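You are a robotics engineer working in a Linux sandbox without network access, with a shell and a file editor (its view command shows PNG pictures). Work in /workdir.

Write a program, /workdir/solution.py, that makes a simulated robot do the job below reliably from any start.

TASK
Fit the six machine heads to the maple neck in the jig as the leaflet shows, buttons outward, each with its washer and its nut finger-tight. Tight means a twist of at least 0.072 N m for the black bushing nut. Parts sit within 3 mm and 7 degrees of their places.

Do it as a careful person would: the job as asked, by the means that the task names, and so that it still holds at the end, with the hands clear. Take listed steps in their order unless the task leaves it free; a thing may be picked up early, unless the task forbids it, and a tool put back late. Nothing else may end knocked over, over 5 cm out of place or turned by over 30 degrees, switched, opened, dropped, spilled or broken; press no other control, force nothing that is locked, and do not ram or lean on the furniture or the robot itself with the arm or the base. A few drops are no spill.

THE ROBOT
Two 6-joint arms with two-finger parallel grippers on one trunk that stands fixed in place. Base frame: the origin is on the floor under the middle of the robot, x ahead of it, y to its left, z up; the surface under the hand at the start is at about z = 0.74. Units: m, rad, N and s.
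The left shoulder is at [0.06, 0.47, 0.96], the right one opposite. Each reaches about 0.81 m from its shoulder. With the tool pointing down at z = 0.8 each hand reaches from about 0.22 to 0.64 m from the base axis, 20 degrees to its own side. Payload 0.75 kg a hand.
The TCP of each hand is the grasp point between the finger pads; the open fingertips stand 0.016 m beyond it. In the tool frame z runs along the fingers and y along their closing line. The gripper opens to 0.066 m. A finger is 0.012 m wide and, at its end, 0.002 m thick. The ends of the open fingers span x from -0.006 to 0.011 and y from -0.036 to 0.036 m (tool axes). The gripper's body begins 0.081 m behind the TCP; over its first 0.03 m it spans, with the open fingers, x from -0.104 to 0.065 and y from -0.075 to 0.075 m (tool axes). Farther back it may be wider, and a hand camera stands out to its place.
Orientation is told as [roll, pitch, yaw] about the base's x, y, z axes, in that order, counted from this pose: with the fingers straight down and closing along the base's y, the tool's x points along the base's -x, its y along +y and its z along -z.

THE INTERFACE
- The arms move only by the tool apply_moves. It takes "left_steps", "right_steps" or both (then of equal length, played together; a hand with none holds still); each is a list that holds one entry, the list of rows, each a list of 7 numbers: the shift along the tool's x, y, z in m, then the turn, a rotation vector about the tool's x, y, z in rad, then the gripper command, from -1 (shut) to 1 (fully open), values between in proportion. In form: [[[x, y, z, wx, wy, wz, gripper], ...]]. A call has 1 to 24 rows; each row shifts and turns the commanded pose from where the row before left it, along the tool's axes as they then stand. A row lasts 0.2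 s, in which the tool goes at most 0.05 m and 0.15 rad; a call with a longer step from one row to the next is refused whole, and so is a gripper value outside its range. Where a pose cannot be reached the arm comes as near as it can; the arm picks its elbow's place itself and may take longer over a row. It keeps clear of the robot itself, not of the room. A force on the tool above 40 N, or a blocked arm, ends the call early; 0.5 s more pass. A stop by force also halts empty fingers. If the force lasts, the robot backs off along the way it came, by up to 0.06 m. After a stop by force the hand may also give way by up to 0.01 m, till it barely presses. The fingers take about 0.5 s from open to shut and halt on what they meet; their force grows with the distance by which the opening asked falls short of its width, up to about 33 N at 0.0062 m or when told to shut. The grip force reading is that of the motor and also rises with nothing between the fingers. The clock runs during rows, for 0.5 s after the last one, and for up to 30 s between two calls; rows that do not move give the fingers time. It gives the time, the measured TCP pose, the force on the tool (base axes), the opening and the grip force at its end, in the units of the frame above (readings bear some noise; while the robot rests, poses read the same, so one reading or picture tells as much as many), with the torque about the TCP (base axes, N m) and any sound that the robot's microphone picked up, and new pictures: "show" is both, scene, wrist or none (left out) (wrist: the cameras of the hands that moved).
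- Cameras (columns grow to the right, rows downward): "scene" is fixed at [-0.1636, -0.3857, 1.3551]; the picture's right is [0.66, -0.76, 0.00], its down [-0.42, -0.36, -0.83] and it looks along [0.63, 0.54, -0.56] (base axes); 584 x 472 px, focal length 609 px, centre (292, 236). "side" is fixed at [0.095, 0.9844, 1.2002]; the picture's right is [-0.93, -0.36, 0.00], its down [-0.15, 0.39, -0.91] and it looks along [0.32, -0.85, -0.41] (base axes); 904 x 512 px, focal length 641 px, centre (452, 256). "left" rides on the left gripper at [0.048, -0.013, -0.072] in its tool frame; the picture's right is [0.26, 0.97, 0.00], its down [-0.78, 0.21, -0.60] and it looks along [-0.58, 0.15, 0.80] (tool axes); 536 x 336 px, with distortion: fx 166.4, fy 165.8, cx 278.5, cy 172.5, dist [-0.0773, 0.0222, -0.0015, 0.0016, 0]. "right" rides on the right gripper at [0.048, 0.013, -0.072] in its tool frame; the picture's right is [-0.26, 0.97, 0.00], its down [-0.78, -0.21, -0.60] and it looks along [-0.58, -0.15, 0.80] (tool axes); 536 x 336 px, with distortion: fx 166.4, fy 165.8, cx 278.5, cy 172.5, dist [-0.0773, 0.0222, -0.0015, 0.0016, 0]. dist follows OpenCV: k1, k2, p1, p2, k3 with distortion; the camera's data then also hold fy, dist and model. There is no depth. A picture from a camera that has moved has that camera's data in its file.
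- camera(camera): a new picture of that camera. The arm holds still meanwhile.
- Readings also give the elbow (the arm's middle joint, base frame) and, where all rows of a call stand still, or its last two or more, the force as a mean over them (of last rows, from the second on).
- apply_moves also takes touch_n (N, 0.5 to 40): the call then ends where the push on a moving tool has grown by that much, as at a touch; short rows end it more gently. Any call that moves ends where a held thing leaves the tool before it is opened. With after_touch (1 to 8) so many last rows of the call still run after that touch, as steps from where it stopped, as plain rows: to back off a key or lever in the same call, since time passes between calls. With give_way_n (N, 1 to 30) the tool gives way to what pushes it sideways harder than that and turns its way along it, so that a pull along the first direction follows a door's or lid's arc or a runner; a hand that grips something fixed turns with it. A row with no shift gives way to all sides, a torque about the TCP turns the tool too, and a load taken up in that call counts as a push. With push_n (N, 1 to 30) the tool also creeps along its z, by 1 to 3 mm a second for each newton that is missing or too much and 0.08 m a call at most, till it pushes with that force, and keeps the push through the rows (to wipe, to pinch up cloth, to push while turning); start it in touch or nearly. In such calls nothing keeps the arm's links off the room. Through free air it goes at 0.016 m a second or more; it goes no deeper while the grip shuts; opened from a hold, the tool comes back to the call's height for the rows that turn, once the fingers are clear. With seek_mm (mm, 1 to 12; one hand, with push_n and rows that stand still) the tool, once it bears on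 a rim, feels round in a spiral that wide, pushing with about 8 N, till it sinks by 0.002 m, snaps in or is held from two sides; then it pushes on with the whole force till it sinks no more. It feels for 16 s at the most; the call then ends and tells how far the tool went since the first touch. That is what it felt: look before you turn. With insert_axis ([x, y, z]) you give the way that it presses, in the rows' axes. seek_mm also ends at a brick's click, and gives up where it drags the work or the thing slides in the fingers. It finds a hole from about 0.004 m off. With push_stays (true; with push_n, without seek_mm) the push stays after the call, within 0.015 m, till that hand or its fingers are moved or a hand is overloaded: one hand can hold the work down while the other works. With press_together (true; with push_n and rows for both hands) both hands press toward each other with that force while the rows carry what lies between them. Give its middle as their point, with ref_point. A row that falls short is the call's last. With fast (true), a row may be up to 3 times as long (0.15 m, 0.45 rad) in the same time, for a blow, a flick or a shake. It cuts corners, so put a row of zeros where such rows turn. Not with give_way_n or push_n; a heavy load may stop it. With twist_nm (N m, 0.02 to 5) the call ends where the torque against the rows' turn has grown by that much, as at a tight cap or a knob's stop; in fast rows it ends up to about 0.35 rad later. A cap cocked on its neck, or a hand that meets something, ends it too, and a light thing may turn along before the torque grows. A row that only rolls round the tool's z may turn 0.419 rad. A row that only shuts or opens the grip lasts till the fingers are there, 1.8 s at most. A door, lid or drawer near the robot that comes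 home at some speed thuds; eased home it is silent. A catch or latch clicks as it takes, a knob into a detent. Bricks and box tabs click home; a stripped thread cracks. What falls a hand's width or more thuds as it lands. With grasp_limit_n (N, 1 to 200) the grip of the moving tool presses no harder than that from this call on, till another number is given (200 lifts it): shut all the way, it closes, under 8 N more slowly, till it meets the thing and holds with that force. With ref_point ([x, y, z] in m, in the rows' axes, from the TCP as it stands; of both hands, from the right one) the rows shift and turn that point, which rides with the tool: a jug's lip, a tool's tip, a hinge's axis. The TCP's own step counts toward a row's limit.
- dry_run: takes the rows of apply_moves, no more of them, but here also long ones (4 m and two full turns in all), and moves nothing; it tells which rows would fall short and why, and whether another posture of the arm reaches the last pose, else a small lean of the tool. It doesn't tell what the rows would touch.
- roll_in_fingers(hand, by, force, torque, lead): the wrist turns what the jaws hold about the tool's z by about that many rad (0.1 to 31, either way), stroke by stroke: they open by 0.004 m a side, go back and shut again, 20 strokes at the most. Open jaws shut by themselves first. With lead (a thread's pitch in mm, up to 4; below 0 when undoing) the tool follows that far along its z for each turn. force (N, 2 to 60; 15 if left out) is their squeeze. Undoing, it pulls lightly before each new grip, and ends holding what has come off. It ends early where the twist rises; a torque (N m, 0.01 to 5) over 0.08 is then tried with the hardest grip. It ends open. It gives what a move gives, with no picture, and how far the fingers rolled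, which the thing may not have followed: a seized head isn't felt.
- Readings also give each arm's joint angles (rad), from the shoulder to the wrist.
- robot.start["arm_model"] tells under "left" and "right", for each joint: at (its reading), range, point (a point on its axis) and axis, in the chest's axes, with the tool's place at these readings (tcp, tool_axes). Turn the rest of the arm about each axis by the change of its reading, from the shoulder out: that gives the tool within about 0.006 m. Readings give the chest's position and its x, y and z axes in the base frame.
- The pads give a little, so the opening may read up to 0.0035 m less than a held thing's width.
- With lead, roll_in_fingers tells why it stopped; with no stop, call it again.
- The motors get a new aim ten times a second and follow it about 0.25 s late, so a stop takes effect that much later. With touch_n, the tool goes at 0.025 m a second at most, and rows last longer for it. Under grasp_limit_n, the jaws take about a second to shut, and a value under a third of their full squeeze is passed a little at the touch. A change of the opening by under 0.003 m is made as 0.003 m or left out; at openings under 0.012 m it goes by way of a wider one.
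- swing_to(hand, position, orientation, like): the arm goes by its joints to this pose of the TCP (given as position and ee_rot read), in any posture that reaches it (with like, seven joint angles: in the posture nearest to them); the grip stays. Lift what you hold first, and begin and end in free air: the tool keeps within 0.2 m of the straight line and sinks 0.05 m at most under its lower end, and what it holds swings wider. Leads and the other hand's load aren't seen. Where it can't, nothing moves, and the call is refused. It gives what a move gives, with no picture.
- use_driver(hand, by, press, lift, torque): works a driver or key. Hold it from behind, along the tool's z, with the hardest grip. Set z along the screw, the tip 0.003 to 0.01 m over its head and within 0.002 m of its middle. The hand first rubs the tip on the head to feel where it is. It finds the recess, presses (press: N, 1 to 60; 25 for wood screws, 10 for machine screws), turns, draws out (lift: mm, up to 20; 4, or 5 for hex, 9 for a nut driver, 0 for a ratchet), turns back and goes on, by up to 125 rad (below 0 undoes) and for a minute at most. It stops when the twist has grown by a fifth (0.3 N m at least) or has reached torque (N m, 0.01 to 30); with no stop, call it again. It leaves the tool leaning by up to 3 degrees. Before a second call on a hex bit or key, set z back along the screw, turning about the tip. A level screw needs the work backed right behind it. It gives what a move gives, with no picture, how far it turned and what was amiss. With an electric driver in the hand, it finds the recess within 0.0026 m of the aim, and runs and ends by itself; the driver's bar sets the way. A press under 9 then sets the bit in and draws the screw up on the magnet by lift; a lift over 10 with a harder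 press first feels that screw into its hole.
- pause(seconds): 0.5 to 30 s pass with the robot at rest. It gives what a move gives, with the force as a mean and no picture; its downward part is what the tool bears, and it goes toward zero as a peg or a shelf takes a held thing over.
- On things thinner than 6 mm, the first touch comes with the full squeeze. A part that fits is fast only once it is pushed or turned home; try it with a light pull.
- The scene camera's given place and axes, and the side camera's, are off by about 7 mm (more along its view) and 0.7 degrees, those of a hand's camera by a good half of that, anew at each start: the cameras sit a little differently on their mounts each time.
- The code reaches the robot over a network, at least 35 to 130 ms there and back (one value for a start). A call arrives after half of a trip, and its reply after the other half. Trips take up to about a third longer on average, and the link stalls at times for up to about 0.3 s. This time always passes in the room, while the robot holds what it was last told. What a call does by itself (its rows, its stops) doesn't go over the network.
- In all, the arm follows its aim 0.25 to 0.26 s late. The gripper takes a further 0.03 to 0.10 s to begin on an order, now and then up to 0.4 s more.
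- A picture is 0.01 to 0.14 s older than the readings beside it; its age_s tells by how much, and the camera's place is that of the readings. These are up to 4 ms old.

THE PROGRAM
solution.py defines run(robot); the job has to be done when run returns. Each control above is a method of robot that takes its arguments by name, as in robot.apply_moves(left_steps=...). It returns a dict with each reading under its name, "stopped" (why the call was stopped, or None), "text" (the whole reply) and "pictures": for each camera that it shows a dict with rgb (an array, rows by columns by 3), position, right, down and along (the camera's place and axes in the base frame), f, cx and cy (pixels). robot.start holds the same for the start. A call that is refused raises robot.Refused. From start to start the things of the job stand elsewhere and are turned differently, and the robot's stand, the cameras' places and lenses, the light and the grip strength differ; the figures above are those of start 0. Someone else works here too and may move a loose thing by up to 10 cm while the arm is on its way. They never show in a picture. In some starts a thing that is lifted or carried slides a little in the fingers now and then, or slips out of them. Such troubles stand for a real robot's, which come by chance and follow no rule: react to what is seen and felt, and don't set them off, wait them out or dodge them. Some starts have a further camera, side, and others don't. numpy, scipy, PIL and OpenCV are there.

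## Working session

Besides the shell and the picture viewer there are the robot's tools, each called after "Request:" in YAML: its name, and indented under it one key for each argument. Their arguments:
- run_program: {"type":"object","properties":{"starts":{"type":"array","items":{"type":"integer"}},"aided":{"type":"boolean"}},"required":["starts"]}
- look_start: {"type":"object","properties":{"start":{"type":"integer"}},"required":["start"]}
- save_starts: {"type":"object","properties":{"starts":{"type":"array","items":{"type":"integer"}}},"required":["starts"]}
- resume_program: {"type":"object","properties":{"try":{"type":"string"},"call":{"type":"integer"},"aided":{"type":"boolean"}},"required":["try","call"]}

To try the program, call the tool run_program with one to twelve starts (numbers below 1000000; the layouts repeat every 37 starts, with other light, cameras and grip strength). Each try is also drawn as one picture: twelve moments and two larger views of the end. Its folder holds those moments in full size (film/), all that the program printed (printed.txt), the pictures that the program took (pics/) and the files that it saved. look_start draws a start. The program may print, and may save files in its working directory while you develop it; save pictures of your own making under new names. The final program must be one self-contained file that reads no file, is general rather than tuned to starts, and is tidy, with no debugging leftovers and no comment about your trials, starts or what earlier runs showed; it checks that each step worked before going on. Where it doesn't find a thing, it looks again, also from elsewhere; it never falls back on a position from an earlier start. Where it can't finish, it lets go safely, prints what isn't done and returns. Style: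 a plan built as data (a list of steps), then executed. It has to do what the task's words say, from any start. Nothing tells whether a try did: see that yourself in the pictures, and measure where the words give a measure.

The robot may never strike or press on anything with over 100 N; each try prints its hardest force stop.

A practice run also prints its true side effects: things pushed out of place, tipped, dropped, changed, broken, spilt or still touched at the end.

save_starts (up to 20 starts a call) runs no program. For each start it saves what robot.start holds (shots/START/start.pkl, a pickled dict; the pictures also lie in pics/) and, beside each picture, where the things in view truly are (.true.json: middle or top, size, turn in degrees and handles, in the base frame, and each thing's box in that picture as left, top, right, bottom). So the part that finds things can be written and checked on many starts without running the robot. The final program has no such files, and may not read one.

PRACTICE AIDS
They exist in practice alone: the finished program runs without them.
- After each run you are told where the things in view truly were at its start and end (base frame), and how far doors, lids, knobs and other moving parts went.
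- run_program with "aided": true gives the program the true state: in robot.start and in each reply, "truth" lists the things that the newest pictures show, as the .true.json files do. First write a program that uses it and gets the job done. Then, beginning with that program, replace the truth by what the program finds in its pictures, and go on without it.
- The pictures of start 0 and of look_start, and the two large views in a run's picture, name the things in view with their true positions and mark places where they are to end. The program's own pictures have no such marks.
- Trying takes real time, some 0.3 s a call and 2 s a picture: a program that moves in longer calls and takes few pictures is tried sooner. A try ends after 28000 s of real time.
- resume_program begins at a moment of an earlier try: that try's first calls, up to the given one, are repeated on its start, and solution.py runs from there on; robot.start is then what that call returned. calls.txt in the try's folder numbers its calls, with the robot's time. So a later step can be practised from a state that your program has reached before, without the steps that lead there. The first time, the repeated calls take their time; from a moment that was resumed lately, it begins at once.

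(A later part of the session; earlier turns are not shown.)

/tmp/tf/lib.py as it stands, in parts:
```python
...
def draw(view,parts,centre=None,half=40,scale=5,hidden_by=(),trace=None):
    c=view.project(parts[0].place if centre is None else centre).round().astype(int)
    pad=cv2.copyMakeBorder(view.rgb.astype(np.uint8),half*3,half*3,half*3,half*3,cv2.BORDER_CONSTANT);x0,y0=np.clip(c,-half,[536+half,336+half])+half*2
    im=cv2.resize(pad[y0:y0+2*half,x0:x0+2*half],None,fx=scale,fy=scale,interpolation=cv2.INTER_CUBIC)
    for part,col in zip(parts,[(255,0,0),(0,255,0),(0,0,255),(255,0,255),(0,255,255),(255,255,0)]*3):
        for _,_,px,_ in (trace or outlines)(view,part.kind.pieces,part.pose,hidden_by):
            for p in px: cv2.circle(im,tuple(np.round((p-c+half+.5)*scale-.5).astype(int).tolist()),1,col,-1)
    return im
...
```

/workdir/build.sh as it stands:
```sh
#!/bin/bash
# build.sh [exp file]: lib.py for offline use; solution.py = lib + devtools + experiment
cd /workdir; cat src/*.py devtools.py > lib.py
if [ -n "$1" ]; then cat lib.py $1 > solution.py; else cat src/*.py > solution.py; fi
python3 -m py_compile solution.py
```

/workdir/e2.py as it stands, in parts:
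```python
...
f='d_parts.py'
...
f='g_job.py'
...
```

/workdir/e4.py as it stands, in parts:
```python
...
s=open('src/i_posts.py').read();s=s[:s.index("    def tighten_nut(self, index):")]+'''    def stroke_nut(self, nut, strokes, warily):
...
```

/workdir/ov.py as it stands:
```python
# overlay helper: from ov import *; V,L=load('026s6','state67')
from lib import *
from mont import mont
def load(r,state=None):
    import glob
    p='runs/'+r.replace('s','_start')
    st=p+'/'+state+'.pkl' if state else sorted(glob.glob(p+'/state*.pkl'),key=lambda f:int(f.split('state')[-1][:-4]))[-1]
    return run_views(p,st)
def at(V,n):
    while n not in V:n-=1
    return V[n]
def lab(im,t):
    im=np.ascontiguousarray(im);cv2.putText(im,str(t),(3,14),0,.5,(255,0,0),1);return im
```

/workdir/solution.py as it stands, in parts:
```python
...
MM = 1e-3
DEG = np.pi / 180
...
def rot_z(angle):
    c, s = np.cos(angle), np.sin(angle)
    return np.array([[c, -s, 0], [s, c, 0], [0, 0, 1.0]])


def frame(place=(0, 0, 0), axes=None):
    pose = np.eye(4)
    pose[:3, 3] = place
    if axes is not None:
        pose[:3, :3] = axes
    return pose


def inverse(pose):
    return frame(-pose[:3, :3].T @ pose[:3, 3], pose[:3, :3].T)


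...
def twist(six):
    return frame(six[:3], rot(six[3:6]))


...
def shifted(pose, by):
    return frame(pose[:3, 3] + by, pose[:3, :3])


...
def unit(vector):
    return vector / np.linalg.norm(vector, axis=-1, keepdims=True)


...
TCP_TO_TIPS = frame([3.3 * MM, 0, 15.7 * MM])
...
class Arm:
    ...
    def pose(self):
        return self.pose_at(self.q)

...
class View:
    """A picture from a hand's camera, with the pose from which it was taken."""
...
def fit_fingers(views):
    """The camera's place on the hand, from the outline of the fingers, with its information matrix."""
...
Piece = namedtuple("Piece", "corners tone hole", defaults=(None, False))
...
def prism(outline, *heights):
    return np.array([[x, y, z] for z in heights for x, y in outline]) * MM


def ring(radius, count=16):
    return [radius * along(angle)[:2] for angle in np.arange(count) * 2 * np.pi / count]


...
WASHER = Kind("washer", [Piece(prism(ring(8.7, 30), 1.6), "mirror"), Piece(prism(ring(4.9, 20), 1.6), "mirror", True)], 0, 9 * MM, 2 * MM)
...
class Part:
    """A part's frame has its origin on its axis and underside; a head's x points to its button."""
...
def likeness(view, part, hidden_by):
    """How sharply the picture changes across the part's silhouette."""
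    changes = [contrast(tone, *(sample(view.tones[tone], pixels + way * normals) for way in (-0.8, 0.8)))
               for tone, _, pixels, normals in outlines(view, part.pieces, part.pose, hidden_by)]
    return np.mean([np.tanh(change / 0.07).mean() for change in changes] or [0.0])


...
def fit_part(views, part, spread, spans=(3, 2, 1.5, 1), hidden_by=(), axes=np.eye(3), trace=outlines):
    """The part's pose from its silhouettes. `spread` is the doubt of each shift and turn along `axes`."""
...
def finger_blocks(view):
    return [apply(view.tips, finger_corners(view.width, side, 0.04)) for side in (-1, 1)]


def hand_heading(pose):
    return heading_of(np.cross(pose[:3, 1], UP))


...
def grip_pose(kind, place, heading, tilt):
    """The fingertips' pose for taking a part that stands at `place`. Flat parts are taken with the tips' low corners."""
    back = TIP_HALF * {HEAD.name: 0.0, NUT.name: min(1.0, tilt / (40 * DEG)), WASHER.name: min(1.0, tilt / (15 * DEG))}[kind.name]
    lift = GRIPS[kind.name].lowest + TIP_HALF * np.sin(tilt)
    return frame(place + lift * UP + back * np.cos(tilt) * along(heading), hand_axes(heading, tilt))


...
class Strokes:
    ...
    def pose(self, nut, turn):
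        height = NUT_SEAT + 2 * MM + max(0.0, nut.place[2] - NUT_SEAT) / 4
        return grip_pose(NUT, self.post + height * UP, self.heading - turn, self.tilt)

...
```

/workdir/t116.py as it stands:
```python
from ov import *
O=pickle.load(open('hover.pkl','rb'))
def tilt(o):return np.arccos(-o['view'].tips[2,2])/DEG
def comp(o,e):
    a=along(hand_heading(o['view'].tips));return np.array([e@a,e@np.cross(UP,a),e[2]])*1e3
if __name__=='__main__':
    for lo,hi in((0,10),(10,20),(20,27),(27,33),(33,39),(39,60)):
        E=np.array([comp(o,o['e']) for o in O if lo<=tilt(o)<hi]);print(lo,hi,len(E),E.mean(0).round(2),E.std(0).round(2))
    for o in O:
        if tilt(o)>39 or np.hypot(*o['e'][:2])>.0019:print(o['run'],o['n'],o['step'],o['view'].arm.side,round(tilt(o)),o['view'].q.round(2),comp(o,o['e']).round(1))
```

```bash
cd /workdir; sed -n 58,100p src/f_plan.py; ls runs/036_start118/pics | tr '\n' ' ' | cut -c1-3000; grep -n "def draw" -A25 devtools.py
```

```text
@functools.cache
def hand_points(*openings):
    """Points on the fingers, the gripper's body and the camera, in the frame of the fingertips."""
    points = [[x, y, -0.093] for x in np.linspace(-0.107, 0.063, 18) for y in np.linspace(-0.076, 0.076, 16)]
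    points += [[0.055, y, -0.084] for y in np.linspace(-0.035, 0.035, 8)]
    points += [[-0.115, y, z] for y in np.linspace(-0.076, 0.076, 16) for z in (-0.11, -0.13, -0.15)]
    for opening, side, back in itertools.product(openings, (-1, 1), np.array([0, 3, 7, 12, 18, 25, 33, 42, 52, 64, 78]) * MM):
        a, b, c, d = finger_corners(opening, side, back)[4:]
        count = 3 + int(back / 0.012)
        points += [*np.linspace(a, b, count), *np.linspace(c, d, count), *np.linspace(a, c, count)[1:-1], *np.linspace(b, d, count)[1:-1]]
    return np.array(points)


Grip = namedtuple("Grip", "opening width force lowest")
GRIPS = {HEAD.name: Grip(24 * MM, 7.8 * MM, 200, 17 * MM),
         WASHER.name: Grip(27 * MM, 16.2 * MM, 12, 0.0),
         NUT.name: Grip(25 * MM, 13.3 * MM, 20, 0.0)}
NOTCH = 7.5 * DEG
HEADINGS, TILTS = np.arange(48) * NOTCH, np.arange(0, 55, 6) * DEG
TIP_HALF, RIGHTING_TILT, SAFE_TILT = 4.93 * MM, 40 * DEG, 50 * DEG     # leaning farther, the hand's camera comes near the bench


def grip_pose(kind, place, heading, tilt):
    """The fingertips' pose for taking a part that stands at `place`. Flat parts are taken with the tips' low corners."""
    back = TIP_HALF * {HEAD.name: 0.0, NUT.name: min(1.0, tilt / (40 * DEG)), WASHER.name: min(1.0, tilt / (15 * DEG))}[kind.name]
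    lift = GRIPS[kind.name].lowest + TIP_HALF * np.sin(tilt)
    return frame(place + lift * UP + back * np.cos(tilt) * along(heading), hand_axes(heading, tilt))


def strain(arm, pose, slack=0.0):
    """How badly the arm is placed for fine work at `pose`."""
    q = arm.solve(pose, slack)
    above = None if q is None else arm.solve(shifted(pose, HOVER * UP))
    if above is None:
        return np.inf
    elbow = 4 * max(0.0, 0.72 - q[2]) + 25 * max(0.0, BENT - q[2]) + 10 * max(0.0, BENT - above[2])
    shoulder = 8 * max(0.0, q[1] - 1.08) + 80 * max(0.0, q[1] - HIGHEST[1])
    wrist = 3 * max(0.0, 0.5 - q[4]) + 0.1 * abs(q[5]) + 0.1 * abs(q[3]) + 4 * max(0.0, abs(q[5]) - 2.7)
    return shoulder + elbow + wrist


000_left.json 000_left.png 000_right.json 000_right.png 000_scene.json 000_scene.png 000_side.json 000_side.png 002_right.json 002_right.png 005_left.json 005_left.png 008_right.json 008_right.png 010_right.json 010_right.png 011_right.json 011_right.png 013_right.json 013_right.png 014_right.json 014_right.png 016_right.json 016_right.png 017_right.json 017_right.png 019_right.json 019_right.png 022_right.json 022_right.png 028_left.json 028_left.png 029_left.json 029_left.png 031_left.json 031_left.png 032_left.json 032_left.png 034_left.json 034_left.png 035_left.json 035_left.png 037_left.json 037_left.png 038_left.json 038_left.png 042_left.json 042_left.png 043_left.json 043_left.png 044_left.json 044_left.png 046_left.json 046_left.png 047_left.json 047_left.png 049_left.json 049_left.png 054_right.json 054_right.png 056_right.json 056_right.png 057_right.json 057_right.png 060_left.json 060_left.png 067_left.json 067_left.png 071_left.json 071_left.png 084_right.json 084_right.png 090_right.json 090_right.png 095_right.json 095_right.png 114_right.json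 114_right.png 120_left.json 120_left.png 124_left.json 124_left.png 130_left.json 130_left.png 132_left.json 132_left.png 144_right.json 144_right.png 150_right.json 150_right.png 154_right.json 154_right.png 162_right.json 162_right.png 168_left.json 168_left.png 171_left.json 171_left.png 178_left.json 178_left.png 181_left.json 181_left.png 199_left.json 199_left.png 205_right.json 205_right.png 209_left.json 209_left.png 216_left.json 216_left.png 218_left.json 218_left.png 231_right.json 231_right.png 237_right.json 237_right.png 240_right.json 240_right.png 258_right.json 258_right.png 264_left.json 264_left.png 267_left.json 267_left.png 273_left.json 273_left.png 277_left.json 277_left.png 290_right.json 290_right.png 296_right.json 296_right.png 300_right.json 300_right.png 307_right.json 307_right.png 313_left.json 313_left.png 315_left.json 315_left.png 321_left.json 321_left.png 323_left.json 323_left.png 336_right.json 336_right.png 342_right.json 342_right.png 346_right.json 346_right.png 357_right.json 357_right.png 362_left.json 362_left.png 364_left.json 364_left.png 381_left.json 381_left.png 383_left.json 383_left.png 401_left.json 401_left.png 402_left.json 402_left.png 412_right.json 412_right.png 415_right.json 415_right.png 419_right.json 419_right.png 423_right.json 423_right.png 425_right.json 425_right.png 427_right.json 427_right.png 429_right.json 429_right.png 431_right.json 431_right.png 433_right.json 433_right.png 435_right.json 435_right.png 437_right.json 437_right.png 443_right.json 443_right.png 447_left.json 447_left.png 448_left.json 448_left.png 449_left.json 449_left.png 461_right.json 461_right.png 465_left.json 465_left.png 466_left.json 466_left.png 469_right.json 469_right.png 475_right.json 475_right.png 480_right.json 480_right.png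 496_right.json 496_right.png 499_right.json 499_right.png 504_right.json 504_right.png 509_right.json 509_right.png
68:def draw(view,parts,centre=None,half=40,scale=5,hidden_by=(),trace=None):
69-    c=view.project(parts[0].place if centre is None else centre).round().astype(int)
70-    pad=cv2.copyMakeBorder(view.rgb.astype(np.uint8),half*3,half*3,half*3,half*3,cv2.BORDER_CONSTANT);x0,y0=np.clip(c,-half,[536+half,336+half])+half*2
71-    im=cv2.resize(pad[y0:y0+2*half,x0:x0+2*half],None,fx=scale,fy=scale,interpolation=cv2.INTER_CUBIC)
72-    for part,col in zip(parts,[(255,0,0),(0,255,0),(0,0,255),(255,0,255),(0,255,255),(255,255,0)]*3):
73-        for _,_,px,_ in (trace or outlines)(view,part.kind.pieces,part.pose,hidden_by):
74-            for p in px: cv2.circle(im,tuple(np.round((p-c+half+.5)*scale-.5).astype(int).tolist()),1,col,-1)
75-    return im
76-def tru(arm,word,near,r=None,off=(.0007,.0045,.0003)):
77-    r=r or arm.reply
78-    try:T=[t for t in things(r) if word in t['name']]
79-    except Exception: return None
80-    if not T:return None
81-    t=min(T,key=lambda t:np.linalg.norm(apply(arm.base,np.array(t['centre'])+off)-near))
82-    return mm(apply(arm.base,np.array(t['centre'])+off)),t['yaw'],t['tilt']
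83-
84-def dump_views(views):
85-    try:
86-        n=getattr(ROBOT[0],'n',0)
87-        if isinstance(ROBOT[0],Recorder): pickle.dump([dump_view(v) for v in views],open(f'views{n}.pkl','wb'))
88-    except Exception as e: print('dump',e)
```

```bash
cd /workdir; cat > t121.py <<'EOF'
from ov import *
import json,glob
R='runs/036_start118/pics/'
def pic(n,side):
    j=json.load(open(f'{R}{n:03d}_{side}.json'));j['rgb']=cv2.imread(f'{R}{n:03d}_{side}.png')[...,::-1].copy();return j
class FA:
    def __init__(s,side):
        m=1. if side=='left' else -1.;s.side=side
        view,right=unit(np.array([-0.5765,0.1532*m,0.8026])),np.array([0.2568*m,0.9665,0]);right=unit(right-view*(right@view))
        s.mount=frame([0.048,-0.013*m,-0.072],np.array([right,np.cross(view,right),view]).T);s.errors=np.zeros(18);s.base=np.eye(4)
    def at(s,j,w):
        A=np.array([j['right'],j['down'],j['along']]).T;u,_,vt=np.linalg.svd(A)
        s.cam=frame(np.array(j['position'])-[0,0,.74],u@vt);s.q=np.zeros(6);s.width=w;return View(j,s)
    def camera_pose(s,q,e,b):return s.cam
    def pose_at(s,q):return s.cam@inverse(s.mount@twist(s.errors[6:12]))@TCP_TO_TIPS
A={}
for side,ns in(('right',(8,10,11,13,14,16,17,19)),('left',(28,29,31,32,34,35,37,38))):
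    a=A[side]=FA(side)
    vs=[a.at(pic(n,side),w*MM) for n,w in zip(ns,(66,40,20,66,30,50,14,66))]
    a.errors[6:12]=fit_fingers(vs)[0];print(side,a.errors[6:12].round(4))
SOLID=WASHER._replace(pieces=[Piece(prism(ring(8.7,30),0,1.6),"mirror")])
slides=np.arange(-1,1.01,1/16)*4*MM
fs=sorted(glob.glob(R+'*_[lr]*t.json'));print([f.split('/')[-1][:-5] for f in fs if int(f.split('/')[-1][:3])>500])
import sys
ims=[]
for name in sys.argv[1:]:
    n,side=name.split('_');v=A[side].at(pic(int(n),side),16.2*MM)
    t=np.arccos(-v.tips[2,2]);h=hand_heading(v.tips)
    held=inverse(grip_pose(WASHER,np.zeros(3),h,t))@frame(axes=rot_z(h));pose=v.tips@held;F=finger_blocks(v);ax=rot_z(h)
    L=np.array([[likeness(v,Part(k,shifted(pose,s*ax[:,0])),F) for s in slides] for k in(WASHER,SOLID)])
    ps=[]
    for w in((1,0),(1,1)):
        k=(np.array(w)@L).argmax()
        p=fit_part([v],Part(WASHER,shifted(pose,slides[k]*ax[:,0])),np.r_[MM,.3*MM,.1*MM,.02,.05,.01],(1.5,1),F,ax);ps.append(p)
        print(name,round(t/DEG),w,round(slides[k]/MM,2),round((p.place-pose[:3,3])@ax[:,0]/MM,2),round(p.quality,2))
    ims.append(lab(draw(v,ps,pose[:3,3],half=22,scale=9,hidden_by=F),name))
if ims:
    while len(ims)%3:ims.append(0*ims[0])
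    cv2.imwrite('v/a.png',np.vstack([np.hstack(ims[i:i+3]) for i in range(0,len(ims),3)])[...,::-1])
EOF
./build.sh >/dev/null; cp solution_036.py solution.py; python3 t121.py 536_right 654_left
```

```text
right [ 0. -0. -0. -0.  0. -0.]
left [ 0.  0.  0. -0. -0. -0.]
['504_right', '509_right', '522_right', '526_right', '531_right', '536_right', '551_right', '560_right', '562_right', '566_right', '569_right', '571_right', '573_right', '577_left', '581_right', '583_right', '586_right', '590_left', '591_left', '592_left', '593_left', '594_left', '595_left', '599_right', '600_right', '601_right', '602_right', '606_left', '607_left', '608_left', '609_left', '610_left', '611_left', '612_left', '617_right', '618_right', '622_left', '625_left', '626_left', '627_left', '629_left', '630_left', '631_left', '635_right', '636_right', '637_right', '638_right', '642_left', '649_left', '654_left', '667_left', '681_right', '683_right', '687_right', '690_right', '692_right', '694_right', '698_left', '702_right', '703_right', '706_right', '712_left', '718_left', '722_left', '727_left', '728_left', '729_left', '730_left', '731_left', '732_left', '733_left', '736_left', '741_left', '742_left', '745_left', '746_left', '753_left', '766_left', '786_right', '788_right', '792_right', '795_right', '797_right', '799_right', '803_left', '807_right', '808_right', '811_right', '815_right', '822_right', '827_right', '842_right', '862_right', '873_right', '875_right', '878_right', '882_right', '884_right', '886_right', '890_left', '894_right', '895_right', '898_right']
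536_right 48 (1, 0) -4.0 -3.91 0.6
536_right 48 (1, 1) -4.0 -3.91 0.6
654_left 46 (1, 0) -0.25 -0.26 0.66
654_left 46 (1, 1) -0.25 -0.26 0.66
```

```bash
cd /workdir; sed -i 's/a.errors\[6:12\].round(4)/(a.errors[6:12]*1e3).round(1).tolist()/' t121.py; python3 t121.py 536_right 654_left 504_right 480_right 753_left 827_right | cut -c1-150
```

```text
right [0.1, -0.2, -5.7, -6.9, 1.2, -8.8]
left [0.7, 1.8, 0.5, -8.4, -2.4, -10.0]
['504_right', '509_right', '522_right', '526_right', '531_right', '536_right', '551_right', '560_right', '562_right', '566_right', '569_right', '571_r
536_right 48 (1, 0) -4.0 -3.91 0.6
536_right 48 (1, 1) -4.0 -3.91 0.6
654_left 46 (1, 0) -0.25 -0.26 0.66
654_left 46 (1, 1) -0.25 -0.26 0.66
504_right 42 (1, 0) -1.25 -1.46 0.88
504_right 42 (1, 1) -1.25 -1.46 0.88
480_right 36 (1, 0) 0.0 -0.03 0.95
480_right 36 (1, 1) 0.5 0.01 0.92
753_left 46 (1, 0) -1.5 -1.88 0.59
753_left 46 (1, 1) -1.75 -1.96 0.59
827_right 48 (1, 0) -2.75 -3.3 0.62
827_right 48 (1, 1) -2.75 -3.3 0.62
```

View /workdir/v/a.png

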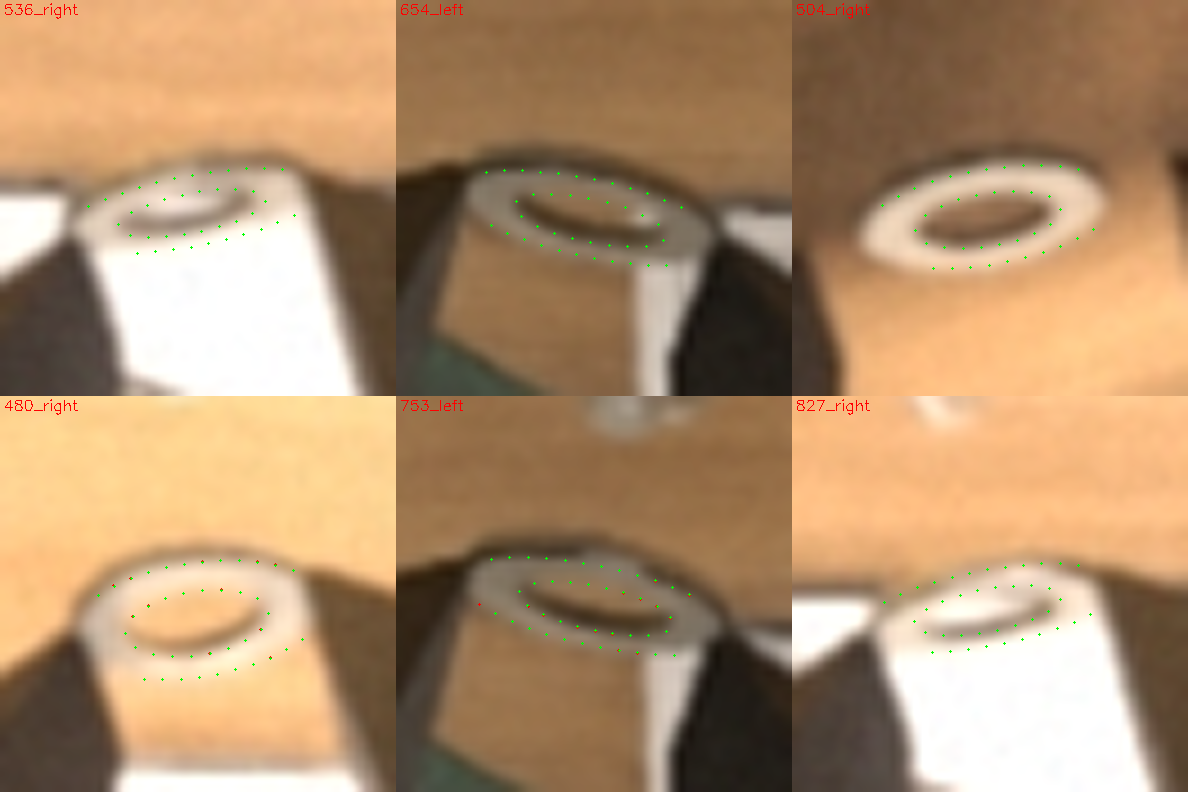

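```bash
cd /workdir; cat > t122.py <<'EOF'
from ov import *
from t116 import tilt,comp
W=pickle.load(open('hoverw.pkl','rb'))
print(len(W),len({o['run'] for o in W}))
for o in sorted(W,key=tilt):
    if tilt(o)>27:print(o['run'],o['n'],o['step'],o['view'].arm.side,round(tilt(o)),'w',round(o['view'].width*1e3,1),'q',o['q'],'corr',o['corr'].tolist(),'true',round(o['d'],1),'err',comp(o,o['e']).round(1).tolist())
EOF
python3 t122.py; sed -n 100,158p src/f_plan.py; sed -n 118,176p src/g_job.py; sed -n 222,294p src/b_arm.py; grep -n "ROUND_POST\|POST_TOP" src/*.py | head -5
```

```text
148 26
035_start99 402 ('fit washer', 1) right 29 w 15.4 q 0.85 corr [0.3, -0.1, 0.0] true -1.3 err [-1.6, 0.4, 0.2]
028_start17 395 ('fit washer', 1) right 30 w 15.5 q 0.84 corr [0.5, 0.2, -0.0] true 0.7 err [0.2, -0.5, -0.5]
035_start81 627 ('fit washer', 5) right 30 w 15.6 q 0.72 corr [0.2, -0.2, 0.0] true -0.0 err [-0.2, 0.3, -0.1]
035_start101 384 ('fit washer', 3) left 30 w 15.5 q 0.83 corr [0.2, 0.0, 0.0] true -0.0 err [-0.2, 0.1, 0.0]
035_start105 491 ('fit washer', 6) right 30 w 15.6 q 0.67 corr [1.9, -0.3, 0.0] true 1.8 err [-0.1, -0.1, -0.7]
035_start105 322 ('fit washer', 2) right 30 w 15.6 q 0.71 corr [0.2, -0.5, 0.0] true -0.9 err [-1.1, -0.1, 0.1]
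035_start110 429 ('fit washer', 3) left 30 w 15.7 q 0.85 corr [3.2, 0.0, 0.0] true 2.5 err [-0.7, -0.4, 0.0]
035_start93 687 ('fit washer', 6) left 30 w 15.8 q 0.78 corr [-2.0, -0.4, -0.0] true 1.2 err [3.2, -0.2, 1.0]
035_start101 311 ('fit washer', 1) right 30 w 15.8 q 0.94 corr [-0.9, 0.1, 0.0] true -0.9 err [0.0, -0.0, 0.1]
031_start60 620 ('fit washer', 3) right 30 w 15.8 q 0.85 corr [-1.1, -0.1, -0.0] true -1.1 err [0.0, 0.0, 0.5]
030_start17 513 ('fit washer', 2) right 30 w 15.8 q 0.91 corr [-0.0, -0.1, 0.0] true -2.0 err [-2.0, 0.6, 0.9]
035_start81 487 ('fit washer', 1) right 30 w 15.6 q 0.95 corr [2.3, -0.1, -0.0] true 1.3 err [-1.0, -0.3, 0.2]
035_start110 320 ('fit washer', 1) right 30 w 15.4 q 0.91 corr [1.2, -0.1, 0.0] true 1.8 err [0.6, 0.2, 0.1]
031_start54 360 ('fit washer', 2) right 31 w 15.7 q 0.86 corr [0.8, -0.0, -0.0] true 0.6 err [-0.2, -0.2, 0.0]
035_start110 492 ('fit washer', 5) right 31 w 15.7 q 0.83 corr [2.5, -0.1, -0.0] true 0.9 err [-1.6, 0.5, 0.8]
027_start17 409 ('fit washer', 2) right 31 w 15.5 q 0.9 corr [0.2, -0.0, 0.1] true 1.3 err [1.1, -0.1, 0.1]
035_start101 464 ('fit washer', 5) left 31 w 15.8 q 0.66 corr [-0.9, -0.2, -0.0] true 1.7 err [2.6, 0.2, 0.2]
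026_start17 400 ('fit washer', 2) right 31 w 15.5 q 0.77 corr [0.1, 0.0, 0.0] true 0.7 err [0.6, -0.4, 0.5]
035_start101 358 ('fit washer', 2) left 36 w 15.5 q 0.69 corr [1.5, 0.3, 0.0] true 2.1 err [0.6, -0.1, -0.7]
031_start54 389 ('fit washer', 3) right 36 w 15.7 q 0.98 corr [2.3, 0.0, -0.0] true 2.0 err [-0.3, 0.3, -0.1]
031_start60 673 ('fit washer', 5) right 36 w 15.6 q 0.88 corr [-0.1, -0.0, -0.0] true -0.5 err [-0.4, -0.2, 0.1]
035_start110 383 ('fit washer', 2) left 36 w 15.7 q 0.81 corr [1.6, 0.1, 0.0] true 1.5 err [-0.1, -0.5, -0.3]
027_start17 438 ('fit washer', 3) left 36 w 15.8 q 0.9 corr [-2.1, -0.0, 0.2] true 0.2 err [2.3, -0.0, -1.3]
035_start99 431 ('fit washer', 2) left 36 w 15.9 q 0.95 corr [2.5, -0.1, -0.0] true 3.1 err [0.6, -1.1, -0.3]
030_start17 553 ('fit washer', 3) right 36 w 15.8 q 0.97 corr [1.1, -0.1, 0.0] true 1.0 err [-0.1, -0.3, 0.4]
031_start46 309 ('fit washer', 1) left 37 w 15.5 q 0.79 corr [-0.5, -0.0, -0.0] true -0.7 err [-0.2, -0.1, 0.0]
027_start17 493 ('fit washer', 3) right 37 w 15.5 q 1.0 corr [-1.1, 0.0, 0.3] true -1.0 err [0.1, 0.4, -0.1]
026_start17 431 ('fit washer', 3) right 37 w 15.5 q 1.0 corr [-1.1, 0.0, 0.1] true -1.0 err [0.1, 0.1, -0.7]
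035_start81 512 ('fit washer', 2) right 42 w 15.8 q 0.86 corr [2.0, -0.2, 0.0] true 1.1 err [-0.9, -0.8, 0.2]
035_start81 676 ('fit washer', 6) left 42 w 15.6 q 0.89 corr [0.1, 0.1, -0.0] true 0.9 err [0.8, -0.2, -0.4]
035_start81 537 ('fit washer', 3) right 48 w 15.8 q 0.81 corr [0.7, 0.1, -0.0] true 2.3 err [1.6, -0.3, -0.6]

def grip_cost(arm, kind, pose, ground, floor=0.0):
    """Only for a nut on its post may the joints go to the very ends of their ranges."""
    cost, grip = strain(arm, pose, 0.015 * (kind is NUT and floor > REST_TOP)), GRIPS[kind.name]
    return cost if cost == np.inf else cost + ground.crowding(apply(pose, hand_points(grip.opening, grip.width)), floor)


def grip_costs(arm, kind, place, ground):
    """The cost of each tilt (rows) and heading (columns) of the hand at a part that stands at `place`."""
    if apart(place, arm.root) > 0.79:
        return np.full((len(TILTS), len(HEADINGS)), np.inf)
    costs = np.array([[grip_cost(arm, kind, grip_pose(kind, place, heading, tilt), ground, max(0.0, place[2])) for heading in HEADINGS]
                      for tilt in TILTS])
    return costs + (2.0 * TILTS ** 2 + 0.5 * TILTS + (TILTS > SAFE_TILT) * (1.0 if place[2] > REST_TOP else 10.0))[:, None]


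def foothold(part):
    """The place for which the part's grip is planned; a machine head is taken by its sleeve, wherever that is."""
    lowest = GRIPS[part.kind.name].lowest
    if part.leans and part.kind is HEAD:
        return np.r_[apply(part.pose, SLEEVE)[:2], part.floor - lowest]
    return np.r_[apply(part.pose, lowest * UP)[:2], part.floor]


def taking_costs(arm, part, ground):
    """Like `grip_costs`. At a flat part both fingertips need something to stand on; a head on its side is gripped across its post."""
    place, costs = foothold(part), grip_costs(arm, part.kind, foothold(part), ground)
    if part.kind is not HEAD:
        sideways = np.array([along(heading + np.pi / 2) for heading in HEADINGS]) * GRIPS[part.kind.name].opening / 2
        costs[:, np.minimum(ground.top(place + sideways, 1), ground.top(place - sideways, 1)) < part.floor - MM] += 6.0
        costs += (3.0 * (part.floor > 0) + 1.5 * (part.kind is WASHER)) * TILTS[:, None]
    elif part.leans:
        rights = (np.cos(HEADINGS - part.yaw) < 0) & (TILTS[:, None] >= RIGHTING_TILT)
        costs += np.where(np.abs(wrap(HEADINGS - part.yaw, np.pi)) <= NOTCH / 2 + 1e-9, 12.0 * ~rights, np.inf)
    return costs


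Carry = namedtuple("Carry", "cost arm part tilt heading turn target")
Carry.__doc__ = "Take `part` with `arm` at this `tilt` and `heading`, `turn` the hand about the vertical and put the part at `target`."


def best_carry(arm, part, taking, target, leaving):
    """Join the costs of `taking` the part and of `leaving` it at the pose `target`; only a head has to keep to its yaw."""
    def turned(costs, angle):
        return np.maximum(*(np.roll(costs, -int(rounded_off(angle / NOTCH)), axis=1) for rounded_off in (np.floor, np.ceil)))

    if part.kind is NUT:
        taking = np.where(np.abs(wrap(HEADINGS - part.yaw, NUT.period)) <= NOTCH / 2 + 1e-9, taking, np.inf)
    if part.kind is HEAD:
        turn = heading_of(target[:, 0]) - part.yaw
        costs, headings = np.hstack([taking + turned(leaving, turn), turned(taking, -turn) + leaving]), np.r_[HEADINGS, HEADINGS - turn]
    else:
        costs, headings = taking + leaving.min(1, keepdims=True), HEADINGS
    i, j = np.unravel_index(costs.argmin(), costs.shape)
    if part.kind is not HEAD:
        turn = HEADINGS[leaving[i].argmin()] - HEADINGS[j]
    return Carry(costs[i, j], arm, part, TILTS[i], headings[j], turn, target[:3, 3])


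                chosen.append(spot)
        return chosen[:count]

    def ways_to_take(self, parts):
        """The costs of all grips, by arm and part; those that have failed before cost more."""
        taking = {(arm, part): taking_costs(arm, part, ground) for part in parts for ground in [self.ground(part)] for arm in self.arms}
        for ((_, part), costs), (place, heading) in itertools.product(taking.items(), self.failed_grips):
            costs += (apart(part.place, place) < 0.012) * (1.0 + 2.0 * (np.abs(wrap(HEADINGS - heading)) < 25 * DEG))
        return taking

    def relays(self, kind, taking, target=None, leaving=None):
        """Carries to free spots, with the cost of getting the part from there to `target` counted in."""
        ground = self.ground()
        for spot in self.free_spots(kind, ground):
            there = {arm: grip_costs(arm, kind, spot, ground) for arm in self.arms}
            for yaw in HEADINGS[::2] if kind is HEAD else [0.0]:
                laid = Part(kind, frame(spot, rot_z(yaw)))
                onward = cheapest([best_carry(arm, laid, there[arm], target, leaving[arm]) for arm in self.arms]).cost if leaving else 0.0
                first = cheapest([best_carry(arm, part, costs, laid.pose, there[arm]) for (arm, part), costs in taking.items()])
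                yield first._replace(cost=first.cost + onward + RELAY_PRICE + ground.crowding(footprint(kind, laid.pose)))

    def plan_carry(self, kind, target, leaving):
        """The best way to get a loose part to `target`; it may first lead to a spot where the part is handed over or turned."""
        searches = 1 if any(part.kind is kind for part in self.loose) else 4
        if self.lacking(kind) > 0 and self.count("search", len(self.fitted)) <= searches:
            self.survey([kind])
        while (fallen := [part for part in self.loose if part.kind is kind and part.leans]) and self.count("ease", len(self.fitted)) <= 6:
            self.ease(fallen[0])
        parts = [part for part in self.loose if part.kind is kind and not part.leans]
        taking = self.ways_to_take([part for part in parts if part.floor > RAIL_TOP + 2 * MM] or parts)
        options = [Carry(np.inf, *[None] * 6)]
        options += [best_carry(arm, part, costs, target, leaving[arm])
                    for (arm, part), costs in taking.items() if kind is not HEAD or not part.floor]
        if taking and cheapest(options).cost > RELAY_PRICE + min(costs.min() for costs in leaving.values()) + 1.0:
            options += self.relays(kind, taking, target, leaving)
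        carry = cheapest(options)
        if carry.cost == np.inf:
            if parts and self.count("stuck", len(self.fitted)) % 3:
                self.misses += [parts[0].place] * 2
                self.ease(parts[0])
            else:
                self.loose = [part for part in self.loose if part.kind is not kind]
            raise Setback(f"no {kind.name} is found within reach")
        return carry

    def fetch(self, kind, target, leaving):
        """Pick up a part that is to go to the pose `target`; gives the axes that it is to have there. Ways tried before cost more."""
        tried = self.approaches.setdefault(len(self.fitted), [])
        leaving = {arm: costs + 0.4 * sum((np.abs(wrap(HEADINGS - heading)) < 20 * DEG) * (hand is arm) for hand, heading in tried)
                   for arm, costs in leaving.items()}
        for _ in range(4):
            carry = self.plan_carry(kind, target, leaving)
            goal = self.pick_up(carry)
            if np.array_equal(carry.target, target[:3, 3]):
                tried.append((carry.arm, carry.heading + carry.turn))
                return goal[:3, :3]
            self.lay_down(goal)
        raise Setback(f"the {kind.name} does not come within reach")

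    def hold(self, rows=1, **options):
        self.play([self.q + self.lead] * rows, **options)

    def slopes_at(self, q, point):
        """How the `point` that rides with the hand shifts and turns with each joint, in the jig's axes."""
        slopes = self.forward(q, True)
        slopes = np.vstack([self.base[:3, :3] @ slopes[:3], self.base[:3, :3] @ slopes[3:]])
        slopes[:3] += np.cross(slopes[3:].T, point - apply(self.pose_at(q), -TCP_TO_TIPS[:3, 3])).T
        return slopes

    def nudge(self, effect, miss):
        """Make up for the joint error `miss` as far as its weighted `effect` goes; each joint that moves counts as a risk."""
        wanted, scatter, options = effect @ miss, np.sum((effect * NOTICED) ** 2, axis=0), []
        for used in map(np.array, itertools.product((False, True), repeat=6)):
            if used.any() and effect[:, used].any(0).all():
                step, part = np.zeros(6), effect[:, used]
                step[used] = np.linalg.solve(part.T @ part + 200 * np.eye(used.sum()), part.T @ wanted)
                options.append((np.sum((wanted - effect @ step) ** 2) + 0.3 * scatter[used].sum(), step))
        step, stuck, (droop, friction) = cheapest(options)[1], self.q, self.dead_band(self.q)
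        lead = np.where(step != 0, step + droop + friction * np.sign(step),
                        np.clip(self.lead, droop - 0.5 * friction, droop + 0.5 * friction))
        self.play(self.in_rows([stuck + lead]))
        self.lead -= ((self.q - stuck) * np.sign(step) < 0.3 * np.abs(step)) * np.sign(step) * 0.3 * friction

    def settle(self, goal, across, height, turn, tries):
        """Close in on `goal` until the readings say that the fingertips are there."""
        target = self.joints_for(goal)
        effect = self.slopes_at(target, goal[:3, 3]) / np.array([across, across, height, turn, turn, turn])[:, None]
        for _ in range(tries):
            if all(np.linalg.norm(miss) < 1 for miss in np.split(effect @ (target - self.q), [2, 3])):
                return
            self.nudge(effect, target - self.q)

    def swoop(self, goal, above, below):
        """From `above` the pose `goal` to `below` it by the shoulder alone, the other joints being lined up first."""
        target = self.joints_for(goal)
        slopes = self.slopes_at(target, goal[:3, 3])
        lever = SHOULDER / slopes[2, 1]
        effect = (slopes - np.outer(slopes[:, 1], slopes[2] / slopes[2, 1])) * ~SHOULDER / np.r_[[0.5 * MM] * 3, [2 * DEG] * 3][:, None]
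        self.move(self.pose_at(target + above * lever), stride=0.004)
        for _ in range(6):
            if all(np.linalg.norm(miss) < 1 for miss in np.split(effect @ (target - self.q), [3])):
                break
            self.nudge(effect, target - self.q)
        (droop, friction), drop = self.dead_band(self.q), max(MM, self.pose[2, 3] - goal[2, 3] + below)
        lead = np.where(SHOULDER, droop + friction, np.clip(self.lead, droop - 0.3 * friction, droop + 0.3 * friction))
        log('   swoop', _, mm(self.pose[:3, 3] - goal[:3, 3]), np.round(effect @ (self.q - target), 1)[:2])
        self.play([self.q + lead - share * drop * lever for share in (0.25, 0.5, 0.75, 1.0)], free=False)

    def stir(self, goal, point, offsets, force=0.0):
        """Bear toward `goal` and slide `point` through level `offsets`, with the two joints of the stiff shoulder held still."""
        target = self.joints_for(goal)
        effect = (self.slopes_at(target, point) / np.array([MM, MM, MM, 0.1, 0.1, 0.02])[:, None])[:, 2:]
        wanted = np.c_[offsets / MM, np.zeros((len(offsets), 3))]
        steps = np.linalg.solve(effect.T @ effect + 20 * np.eye(4), effect.T @ wanted.T).T
        self.follow([target + np.r_[0, 0, step] for step in steps], free=False, anchor=target, force=force)

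    def grip(self, opening, force=None, **options):
        self.opening = opening
        if force:
            options["grasp_limit_n"] = force
        self.hold(free=False, **options)
        return self.width

    def look(self):
        """A picture from the hand's camera, taken at rest."""
        self.hold(2, free=False, look=True)
        return self.seen()

    def seen(self):
        return View(self.reply["pictures"][self.side], self)


src/d_partsneck.py:39:    threaded = np.hypot(*pose[:2, 3]) < 0.02 and pose[2, 3] + HEADSTOCK_TOP < POST_TOP + 2 * MM
src/f_plan.py:9:NUT_SEAT, THREAD_START, ROUND_POST, POST_TOP = 40 * MM, 46.2 * MM, 53.5 * MM, 59 * MM
src/h_neck.py:7:            for height in (0.0, POST_TOP, 0.02, 0.04) if self.neck else (0.0,):
src/h_neck.py:62:        threaded = apart(self.neck.place, NECK_HOME[:3, 3]) < 6 * MM and self.neck.place[2] < POST_TOP - 6 * MM
src/h_neck.py:148:            self.carry_neck(arm, hold, pose, REST_BACK, stride=0.003, free=height > POST_TOP)
```

```bash
cd /workdir; cat exp_r.py; sed -n 1,67p devtools.py; sed -n 88,200p devtools.py; cat fake.py; ls runs | tr '\n' ' '
```

```text
def run(robot):
    global attempt,log
    at,plain,began=attempt,log,time.time()
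    def log(*a):
        plain(*a)
        if time.time()-began>560:raise RuntimeError('real time is up')
    def attempt(job,what,*a):
        n=ROBOT[0].n
        if not what.startswith('seat') or len(job.fitted)<int(what[-1]):log('==',what,round(ROBOT[0].last['t']),'real',round(time.time()-began))
        ok=at(job,what,*a)
        if ROBOT[0].n>n:save_state(job,f'state{ROBOT[0].n}',quiet=True)
        return ok
    robot=record(robot)
    try:
        if robot.start['t']<790:
            job=load_state(robot,'/workdir/runs/031_start65/state318.pkl');job.loose=[p for p in job.loose if p.kind is not HEAD]
            for k,p in job.fitted.items():p.pose=SEATS[k[1]]
            job.neck.quality=1.0
            print(carry_out(job,PLAN[4:11]))
        else:
            job=load_state(robot,'/workdir/runs/031_start39/state356.pkl');job.neck.quality=1.0
            print(carry_out(job,[s for s in PLAN if s.what=='fit washer 1']))
    except Exception:traceback.print_exc(file=sys.stdout)
from scipy.optimize import least_squares
import pickle, time, os, sys, traceback
np.set_printoptions(precision=1, suppress=True, linewidth=200)
class FakeRobot:
    def __init__(self, start): self.start = start
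def mm(v): return np.round(np.asarray(v) * 1000, 1).tolist()
def dump_view(v): return dict(rgb=v.rgb.astype(np.uint8), focal=v.focal, centre=v.centre, dist=v.dist, side=v.arm.side, q=v.q, width=v.width, pose=v.pose, tips=v.tips)
def load_view(d, arms=None):
    v = View.__new__(View); v.__dict__.update(d); v.arm = arms[d['side']] if arms else None; return v
class Recorder:
    """wraps the robot, logs every call and reply"""
    def __init__(self, robot):
        self._r, self.start, self.Refused, self.n, self.last = robot, robot.start, robot.Refused, 0, robot.start
        self._f = open('log.pkl', 'wb'); pickle.dump(('start', {}, dict(robot.start)), self._f)
    def __getattr__(self, name):
        def call(**kw):
            r = getattr(self._r, name)(**kw); self.n += 1; self.last = r; self.kw = kw; r['real'] = time.time()
            pickle.dump((name, kw, dict(r)), self._f); self._f.flush(); return r
        return call
def read_log(path):
    out = []
    with open(path + '/log.pkl', 'rb') as f:
        while True:
            try: out.append(pickle.load(f))
            except EOFError: return out
class Replay:
    class Refused(Exception): pass
    def __init__(self, path):
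        self.log = read_log(path); self.last = self.start = self.log[0][2]; self.n = 0
    def __getattr__(self, name):
        def call(**kw):
            self.n += 1
            if self.n >= len(self.log): raise SystemExit('end of log')
            assert self.log[self.n][0] == name, (self.n, name)
            self.last = self.log[self.n][2]; return self.last
        return call
def things(reply):
    T = reply['truth']; return T['things'] if isinstance(T, dict) else T
def dev_cell(robot, cal='/workdir/v/cal0.pkl'):
    c = Cell(robot)
    for a, (e, b) in zip(c.arms, pickle.load(open(cal, 'rb'))): a.errors, a.base = e, b
    return c
def true_of(c, T, word, near):
    t = min((t for t in T if word in t['name']), key=lambda t: np.hypot(*(np.array(t['centre'][:2]) - near)))
    return apply(c.arms[0].base, np.array(t['centre']) + [.0007, .0015, .0008]), t['yaw'] * DEG
ROBOT=[None]
def log(*a): print(f"[{getattr(ROBOT[0],'n',0)}]",*a)
def record(robot):
    if not isinstance(robot,Replay): robot=Recorder(robot)
    ROBOT[0]=robot; return robot
def save_state(job,name,quiet=False):
    d=dict(cal=[(a.errors,a.base,a.lead,a.opening) for a in job.arms],loose=[(p.kind.name,p.pose,p.floor) for p in job.loose],fitted={k:p.pose for k,p in job.fitted.items()},neck=job.neck and job.neck.pose,parked=[a.side for a in job.parked],model=job.robot.start['arm_model'],n=ROBOT[0].n)
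    pickle.dump(d,open(name+".pkl","wb"));quiet or log("saved",name)
def load_state(robot,path):
    d=pickle.load(open(path,'rb'));robot.start.setdefault('arm_model',d['model']);job=Job(robot);K={k.name:k for k in(HEAD,WASHER,NUT)}
    for a,c in zip(job.arms,d['cal']):a.errors,a.base,a.lead,a.opening=c
    job.loose=[Part(K[k],p,0,*f) for k,p,*f in d["loose"]];job.fitted={k:Part(K[k[0]],p) for k,p in d['fitted'].items()};job.neck=None if d['neck'] is None else Part(NECK,d['neck']);job.parked={a for a in job.arms if a.side in d['parked']}
    return job
def run_views(path,state):
    L=read_log(path);d=pickle.load(open(state,'rb'));R=FakeRobot(L[0][2]);R.start.setdefault('arm_model',d['model']);arms={};V={}
    for s,c in zip(('left','right'),d['cal']):
        a=Arm(R,s);a.errors,a.base=c[:2];arms[s]=a
    for n,(name,kw,r) in enumerate(L):
        if n and r.get('pictures') and 'left_position' in r:
            for s in r['pictures']:
                if s in arms: arms[s].read(r);V[n]=View(r['pictures'][s],arms[s])
    return V,L
    except Exception as e: print('dump',e)
"""control-flow smoke test with an ideal robot and ideal perception"""
import lib
from lib import *
from scipy.spatial.transform import Rotation
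S=pickle.load(open('shots/0/start.pkl','rb'))
class Fake:
    class Refused(Exception):pass
    def __init__(s):
        s.start=S;s.arms={k:Arm(FakeRobot(S),k) for k in('left','right')};s.cmd={k:a.forward(a.q+a.lead) for k,a in s.arms.items()};s.last=dict(S);s.t=0;s.n=0;s.pics=0;s.want=.013
    def apply_moves(s,show=None,grasp_limit_n=None,**kw):
        r=dict(s.last);r['stopped']=None;r['text']='';r['pictures']={};s.n+=1
        for k,a in s.arms.items():
            rows=kw.get(k+'_steps')
            if rows:
                assert 1<=len(rows[0])<=24;before=s.cmd[k][2,3]
                for row in rows[0]:
                    assert np.linalg.norm(row[:3])<=.05 and np.linalg.norm(row[3:6])<=.15 and -1<=row[6]<=1,row
                    s.cmd[k]=s.cmd[k]@twist(np.array(row[:6]))
                s.t+=.2*len(rows[0])+.6
                aim=a.backward(s.cmd[k]);aim=a.q+wrap(aim-a.q);J=s.job.arms[k=='right'];d,f=J.dead_band(a.q);q=np.clip(a.q,aim-d-f,aim-d+f)
                g=sys._getframe()
                while g:
                    if g.f_code.co_name=='touch_down':
                        p=J.pose_at(q);z=g.f_locals['goal'][2,3]
                        if p[2,3]<z:q=J.joints_for(shifted(p,(z-p[2,3])*UP))
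                    if g.f_code.co_name in('start_nut','stroke_nut') and any(k in g.f_locals for k in('where','widths')):
                        p=J.pose_at(q);z=J.pose[2,3]
                        if p[2,3]<z and z<.05:q=J.joints_for(shifted(p,(z-p[2,3])*UP))
                    g=g.f_back
                a.q=q;T=a.forward(a.q)
                r[k+'_position']=T[:3,3].tolist();r[k+'_ee_rot']=Rotation.from_matrix(T[:3,:3]@FINGERS_DOWN).as_euler('xyz').tolist()
                q=np.zeros(7);q[JOINTS]=a.q;r[k+'_joint angles']=q.tolist();w=(row[6]+1)/2*.066
                r[k+'_gripper_width']=w if w>0 else s.width()
                if show:r['pictures'][k]=S['pictures'][k];s.pics+=1
        s.last=r;return r
    def width(s):
        f=sys._getframe()
        while f:
            n=f.f_code.co_name
            if n=='pick_up':s.want=f.f_locals['grip'].width
            if n=='grasp_neck':s.want=.045
            if n=='stroke_nut':
                L=f.f_locals;return .0132+.001*(L['nut'].place[2]<.0403 and 'end' in L)
            f=f.f_back
        return s.want
def fake_job(jig,neck,parts):
    R=Fake();lib.ROBOT[0]=R;j=R.job=Job(R)
    for a in j.arms:a.base=frame([-jig[0],-jig[1],-.74])
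    lib.fit_part=lambda views,part,*a,**k:Part(part.kind,part.pose,1.0,part.floor)
    lib.seek=lambda view,part,*a,**k:(1.,part.pose)
    lib.fit_plate=lambda *a,**k:None;lib.steel_round=lambda *a:True
    lib.fit_neck=lambda v,pose,s:Part(NECK,pose,1.)
    lib.likeness=lambda v,p,h:-np.linalg.norm(p.place-(v.tips@j.hand[2])[:3,3])
    lib.spot_neck=lambda *a:(1.,neck if j.neck is None else frame(j.neck.place*[1,1,0],rot_z(j.neck.yaw)))
    j.before=[];lib.find_parts=lambda *a:list(j.before or j.loose or parts)
    def look_round(place):
        j.before=list(j.loose)
        for p in j.before:
            if p.kind is HEAD and not p.leans:p.pose=frame(p.place*[1,1,0],rot_z(p.yaw))
        Job.look_round(j,place);j.before=[]
    def drag(start,way,ground):
        Job.drag(j,start,way,ground)
        p=min(j.loose,key=lambda p:apart(p.place,start))
        if apart(p.place,start)<.03:p.pose=shifted(p.pose if p.kind is HEAD else frame(p.place*[1,1,0]),way)
        else:
            tip=apply(j.neck.pose,[0,NECK_TIP,0]);j.neck.pose=lying(tip,apply(j.neck.pose,[0,.5,0])+way,NECK_TIP)
    def let_go(pose):
        true=j.carried();part=Job.let_go(j,pose)
        if true[2,2]<.7:part.pose=true
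        return part
    j.look_round,j.drag,j.let_go=look_round,drag,let_go
    return R,j
def drive(R,j,plan,extra=None):
    at=lib.attempt
    def attempt(job,what,*a):
        print('==',what,R.n,round(R.t),R.pics,round(time.process_time()))
        if extra:extra(what)
        return at(job,what,*a)
    lib.attempt=attempt
    try:print('UNDONE',[s.what for s in carry_out(j,plan)])
    finally:lib.attempt=at
    j.stand_clear();print('== end',R.n,round(R.t),R.pics)
if __name__=='__main__':
    d=pickle.load(open('runs/010_start0/surveyed.pkl','rb'));K={k.name:k for k in(HEAD,WASHER,NUT)}
    parts=[Part(K[k],p) for k,p in d['loose']]
    W=[p for p in parts if p.kind is WASHER];W[0].pose=frame([-.165,-.05,.008]);W[0].floor=.008;W[1].pose=frame([-.156,.05,.005],rot_y(.6))
    H=[p for p in parts if p.kind is HEAD]
    for k in range(3):H[k].pose=resting(HEAD,rot_z(2.1*k)@TUMBLES[HEAD.name][k],H[k].place)
    R,j=fake_job((.463,-.045),frame([.128,-.014,0]),parts)
    def extra(what):
        if what=='fit washer 6':
            j.fetch(NUT,frame(POSTS[0]+NUT_SEAT*UP),j.post_costs(NUT,0,NUT_SEAT));j.recover()
    drive(R,j,PLAN[2:],extra)
003_start0 004_start0 005_start0 006_start0 007_start0 008_start0 009_start10 009_start12 009_start23 009_start26 009_start32 009_start7 010_start0 011_start0 012_start0 013_start0 014_start0 015_start0 016_start0 017_start0 018_start0 019_start0 020_start0 021_start0 022_start0 023_start0 024_start0 026_start1 026_start10 026_start12 026_start17 026_start2 026_start20 026_start25 026_start32 026_start36 026_start6 026_start7 026_start9 027_start11 027_start12 027_start17 027_start20 027_start22 027_start23 027_start25 027_start27 027_start3 027_start31 027_start4 027_start7 028_start11 028_start17 028_start22 028_start23 028_start25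 028_start27 028_start3 028_start31 028_start36 028_start6 028_start7 028_start9 029_start13 029_start14 029_start15 029_start16 029_start18 029_start19 029_start20 029_start25 029_start5 029_start6 029_start7 029_start8 030_start11 030_start17 030_start21 030_start24 030_start27 030_start29 030_start31 030_start33 030_start34 030_start35 030_start36 030_start7 031_start38 031_start39 031_start43 031_start44 031_start46 031_start47 031_start54 031_start60 031_start63 031_start65 031_start67 031_start69 032_start65 033_start65 034_start39 035_start101 035_start105 035_start110 035_start77 035_start81 035_start85 035_start86 035_start90 035_start93 035_start94 035_start96 035_start99 036_start111 036_start112 036_start113 036_start114 036_start115 036_start116 036_start117 036_start118 036_start119 036_start120 036_start121 036_start122 
```

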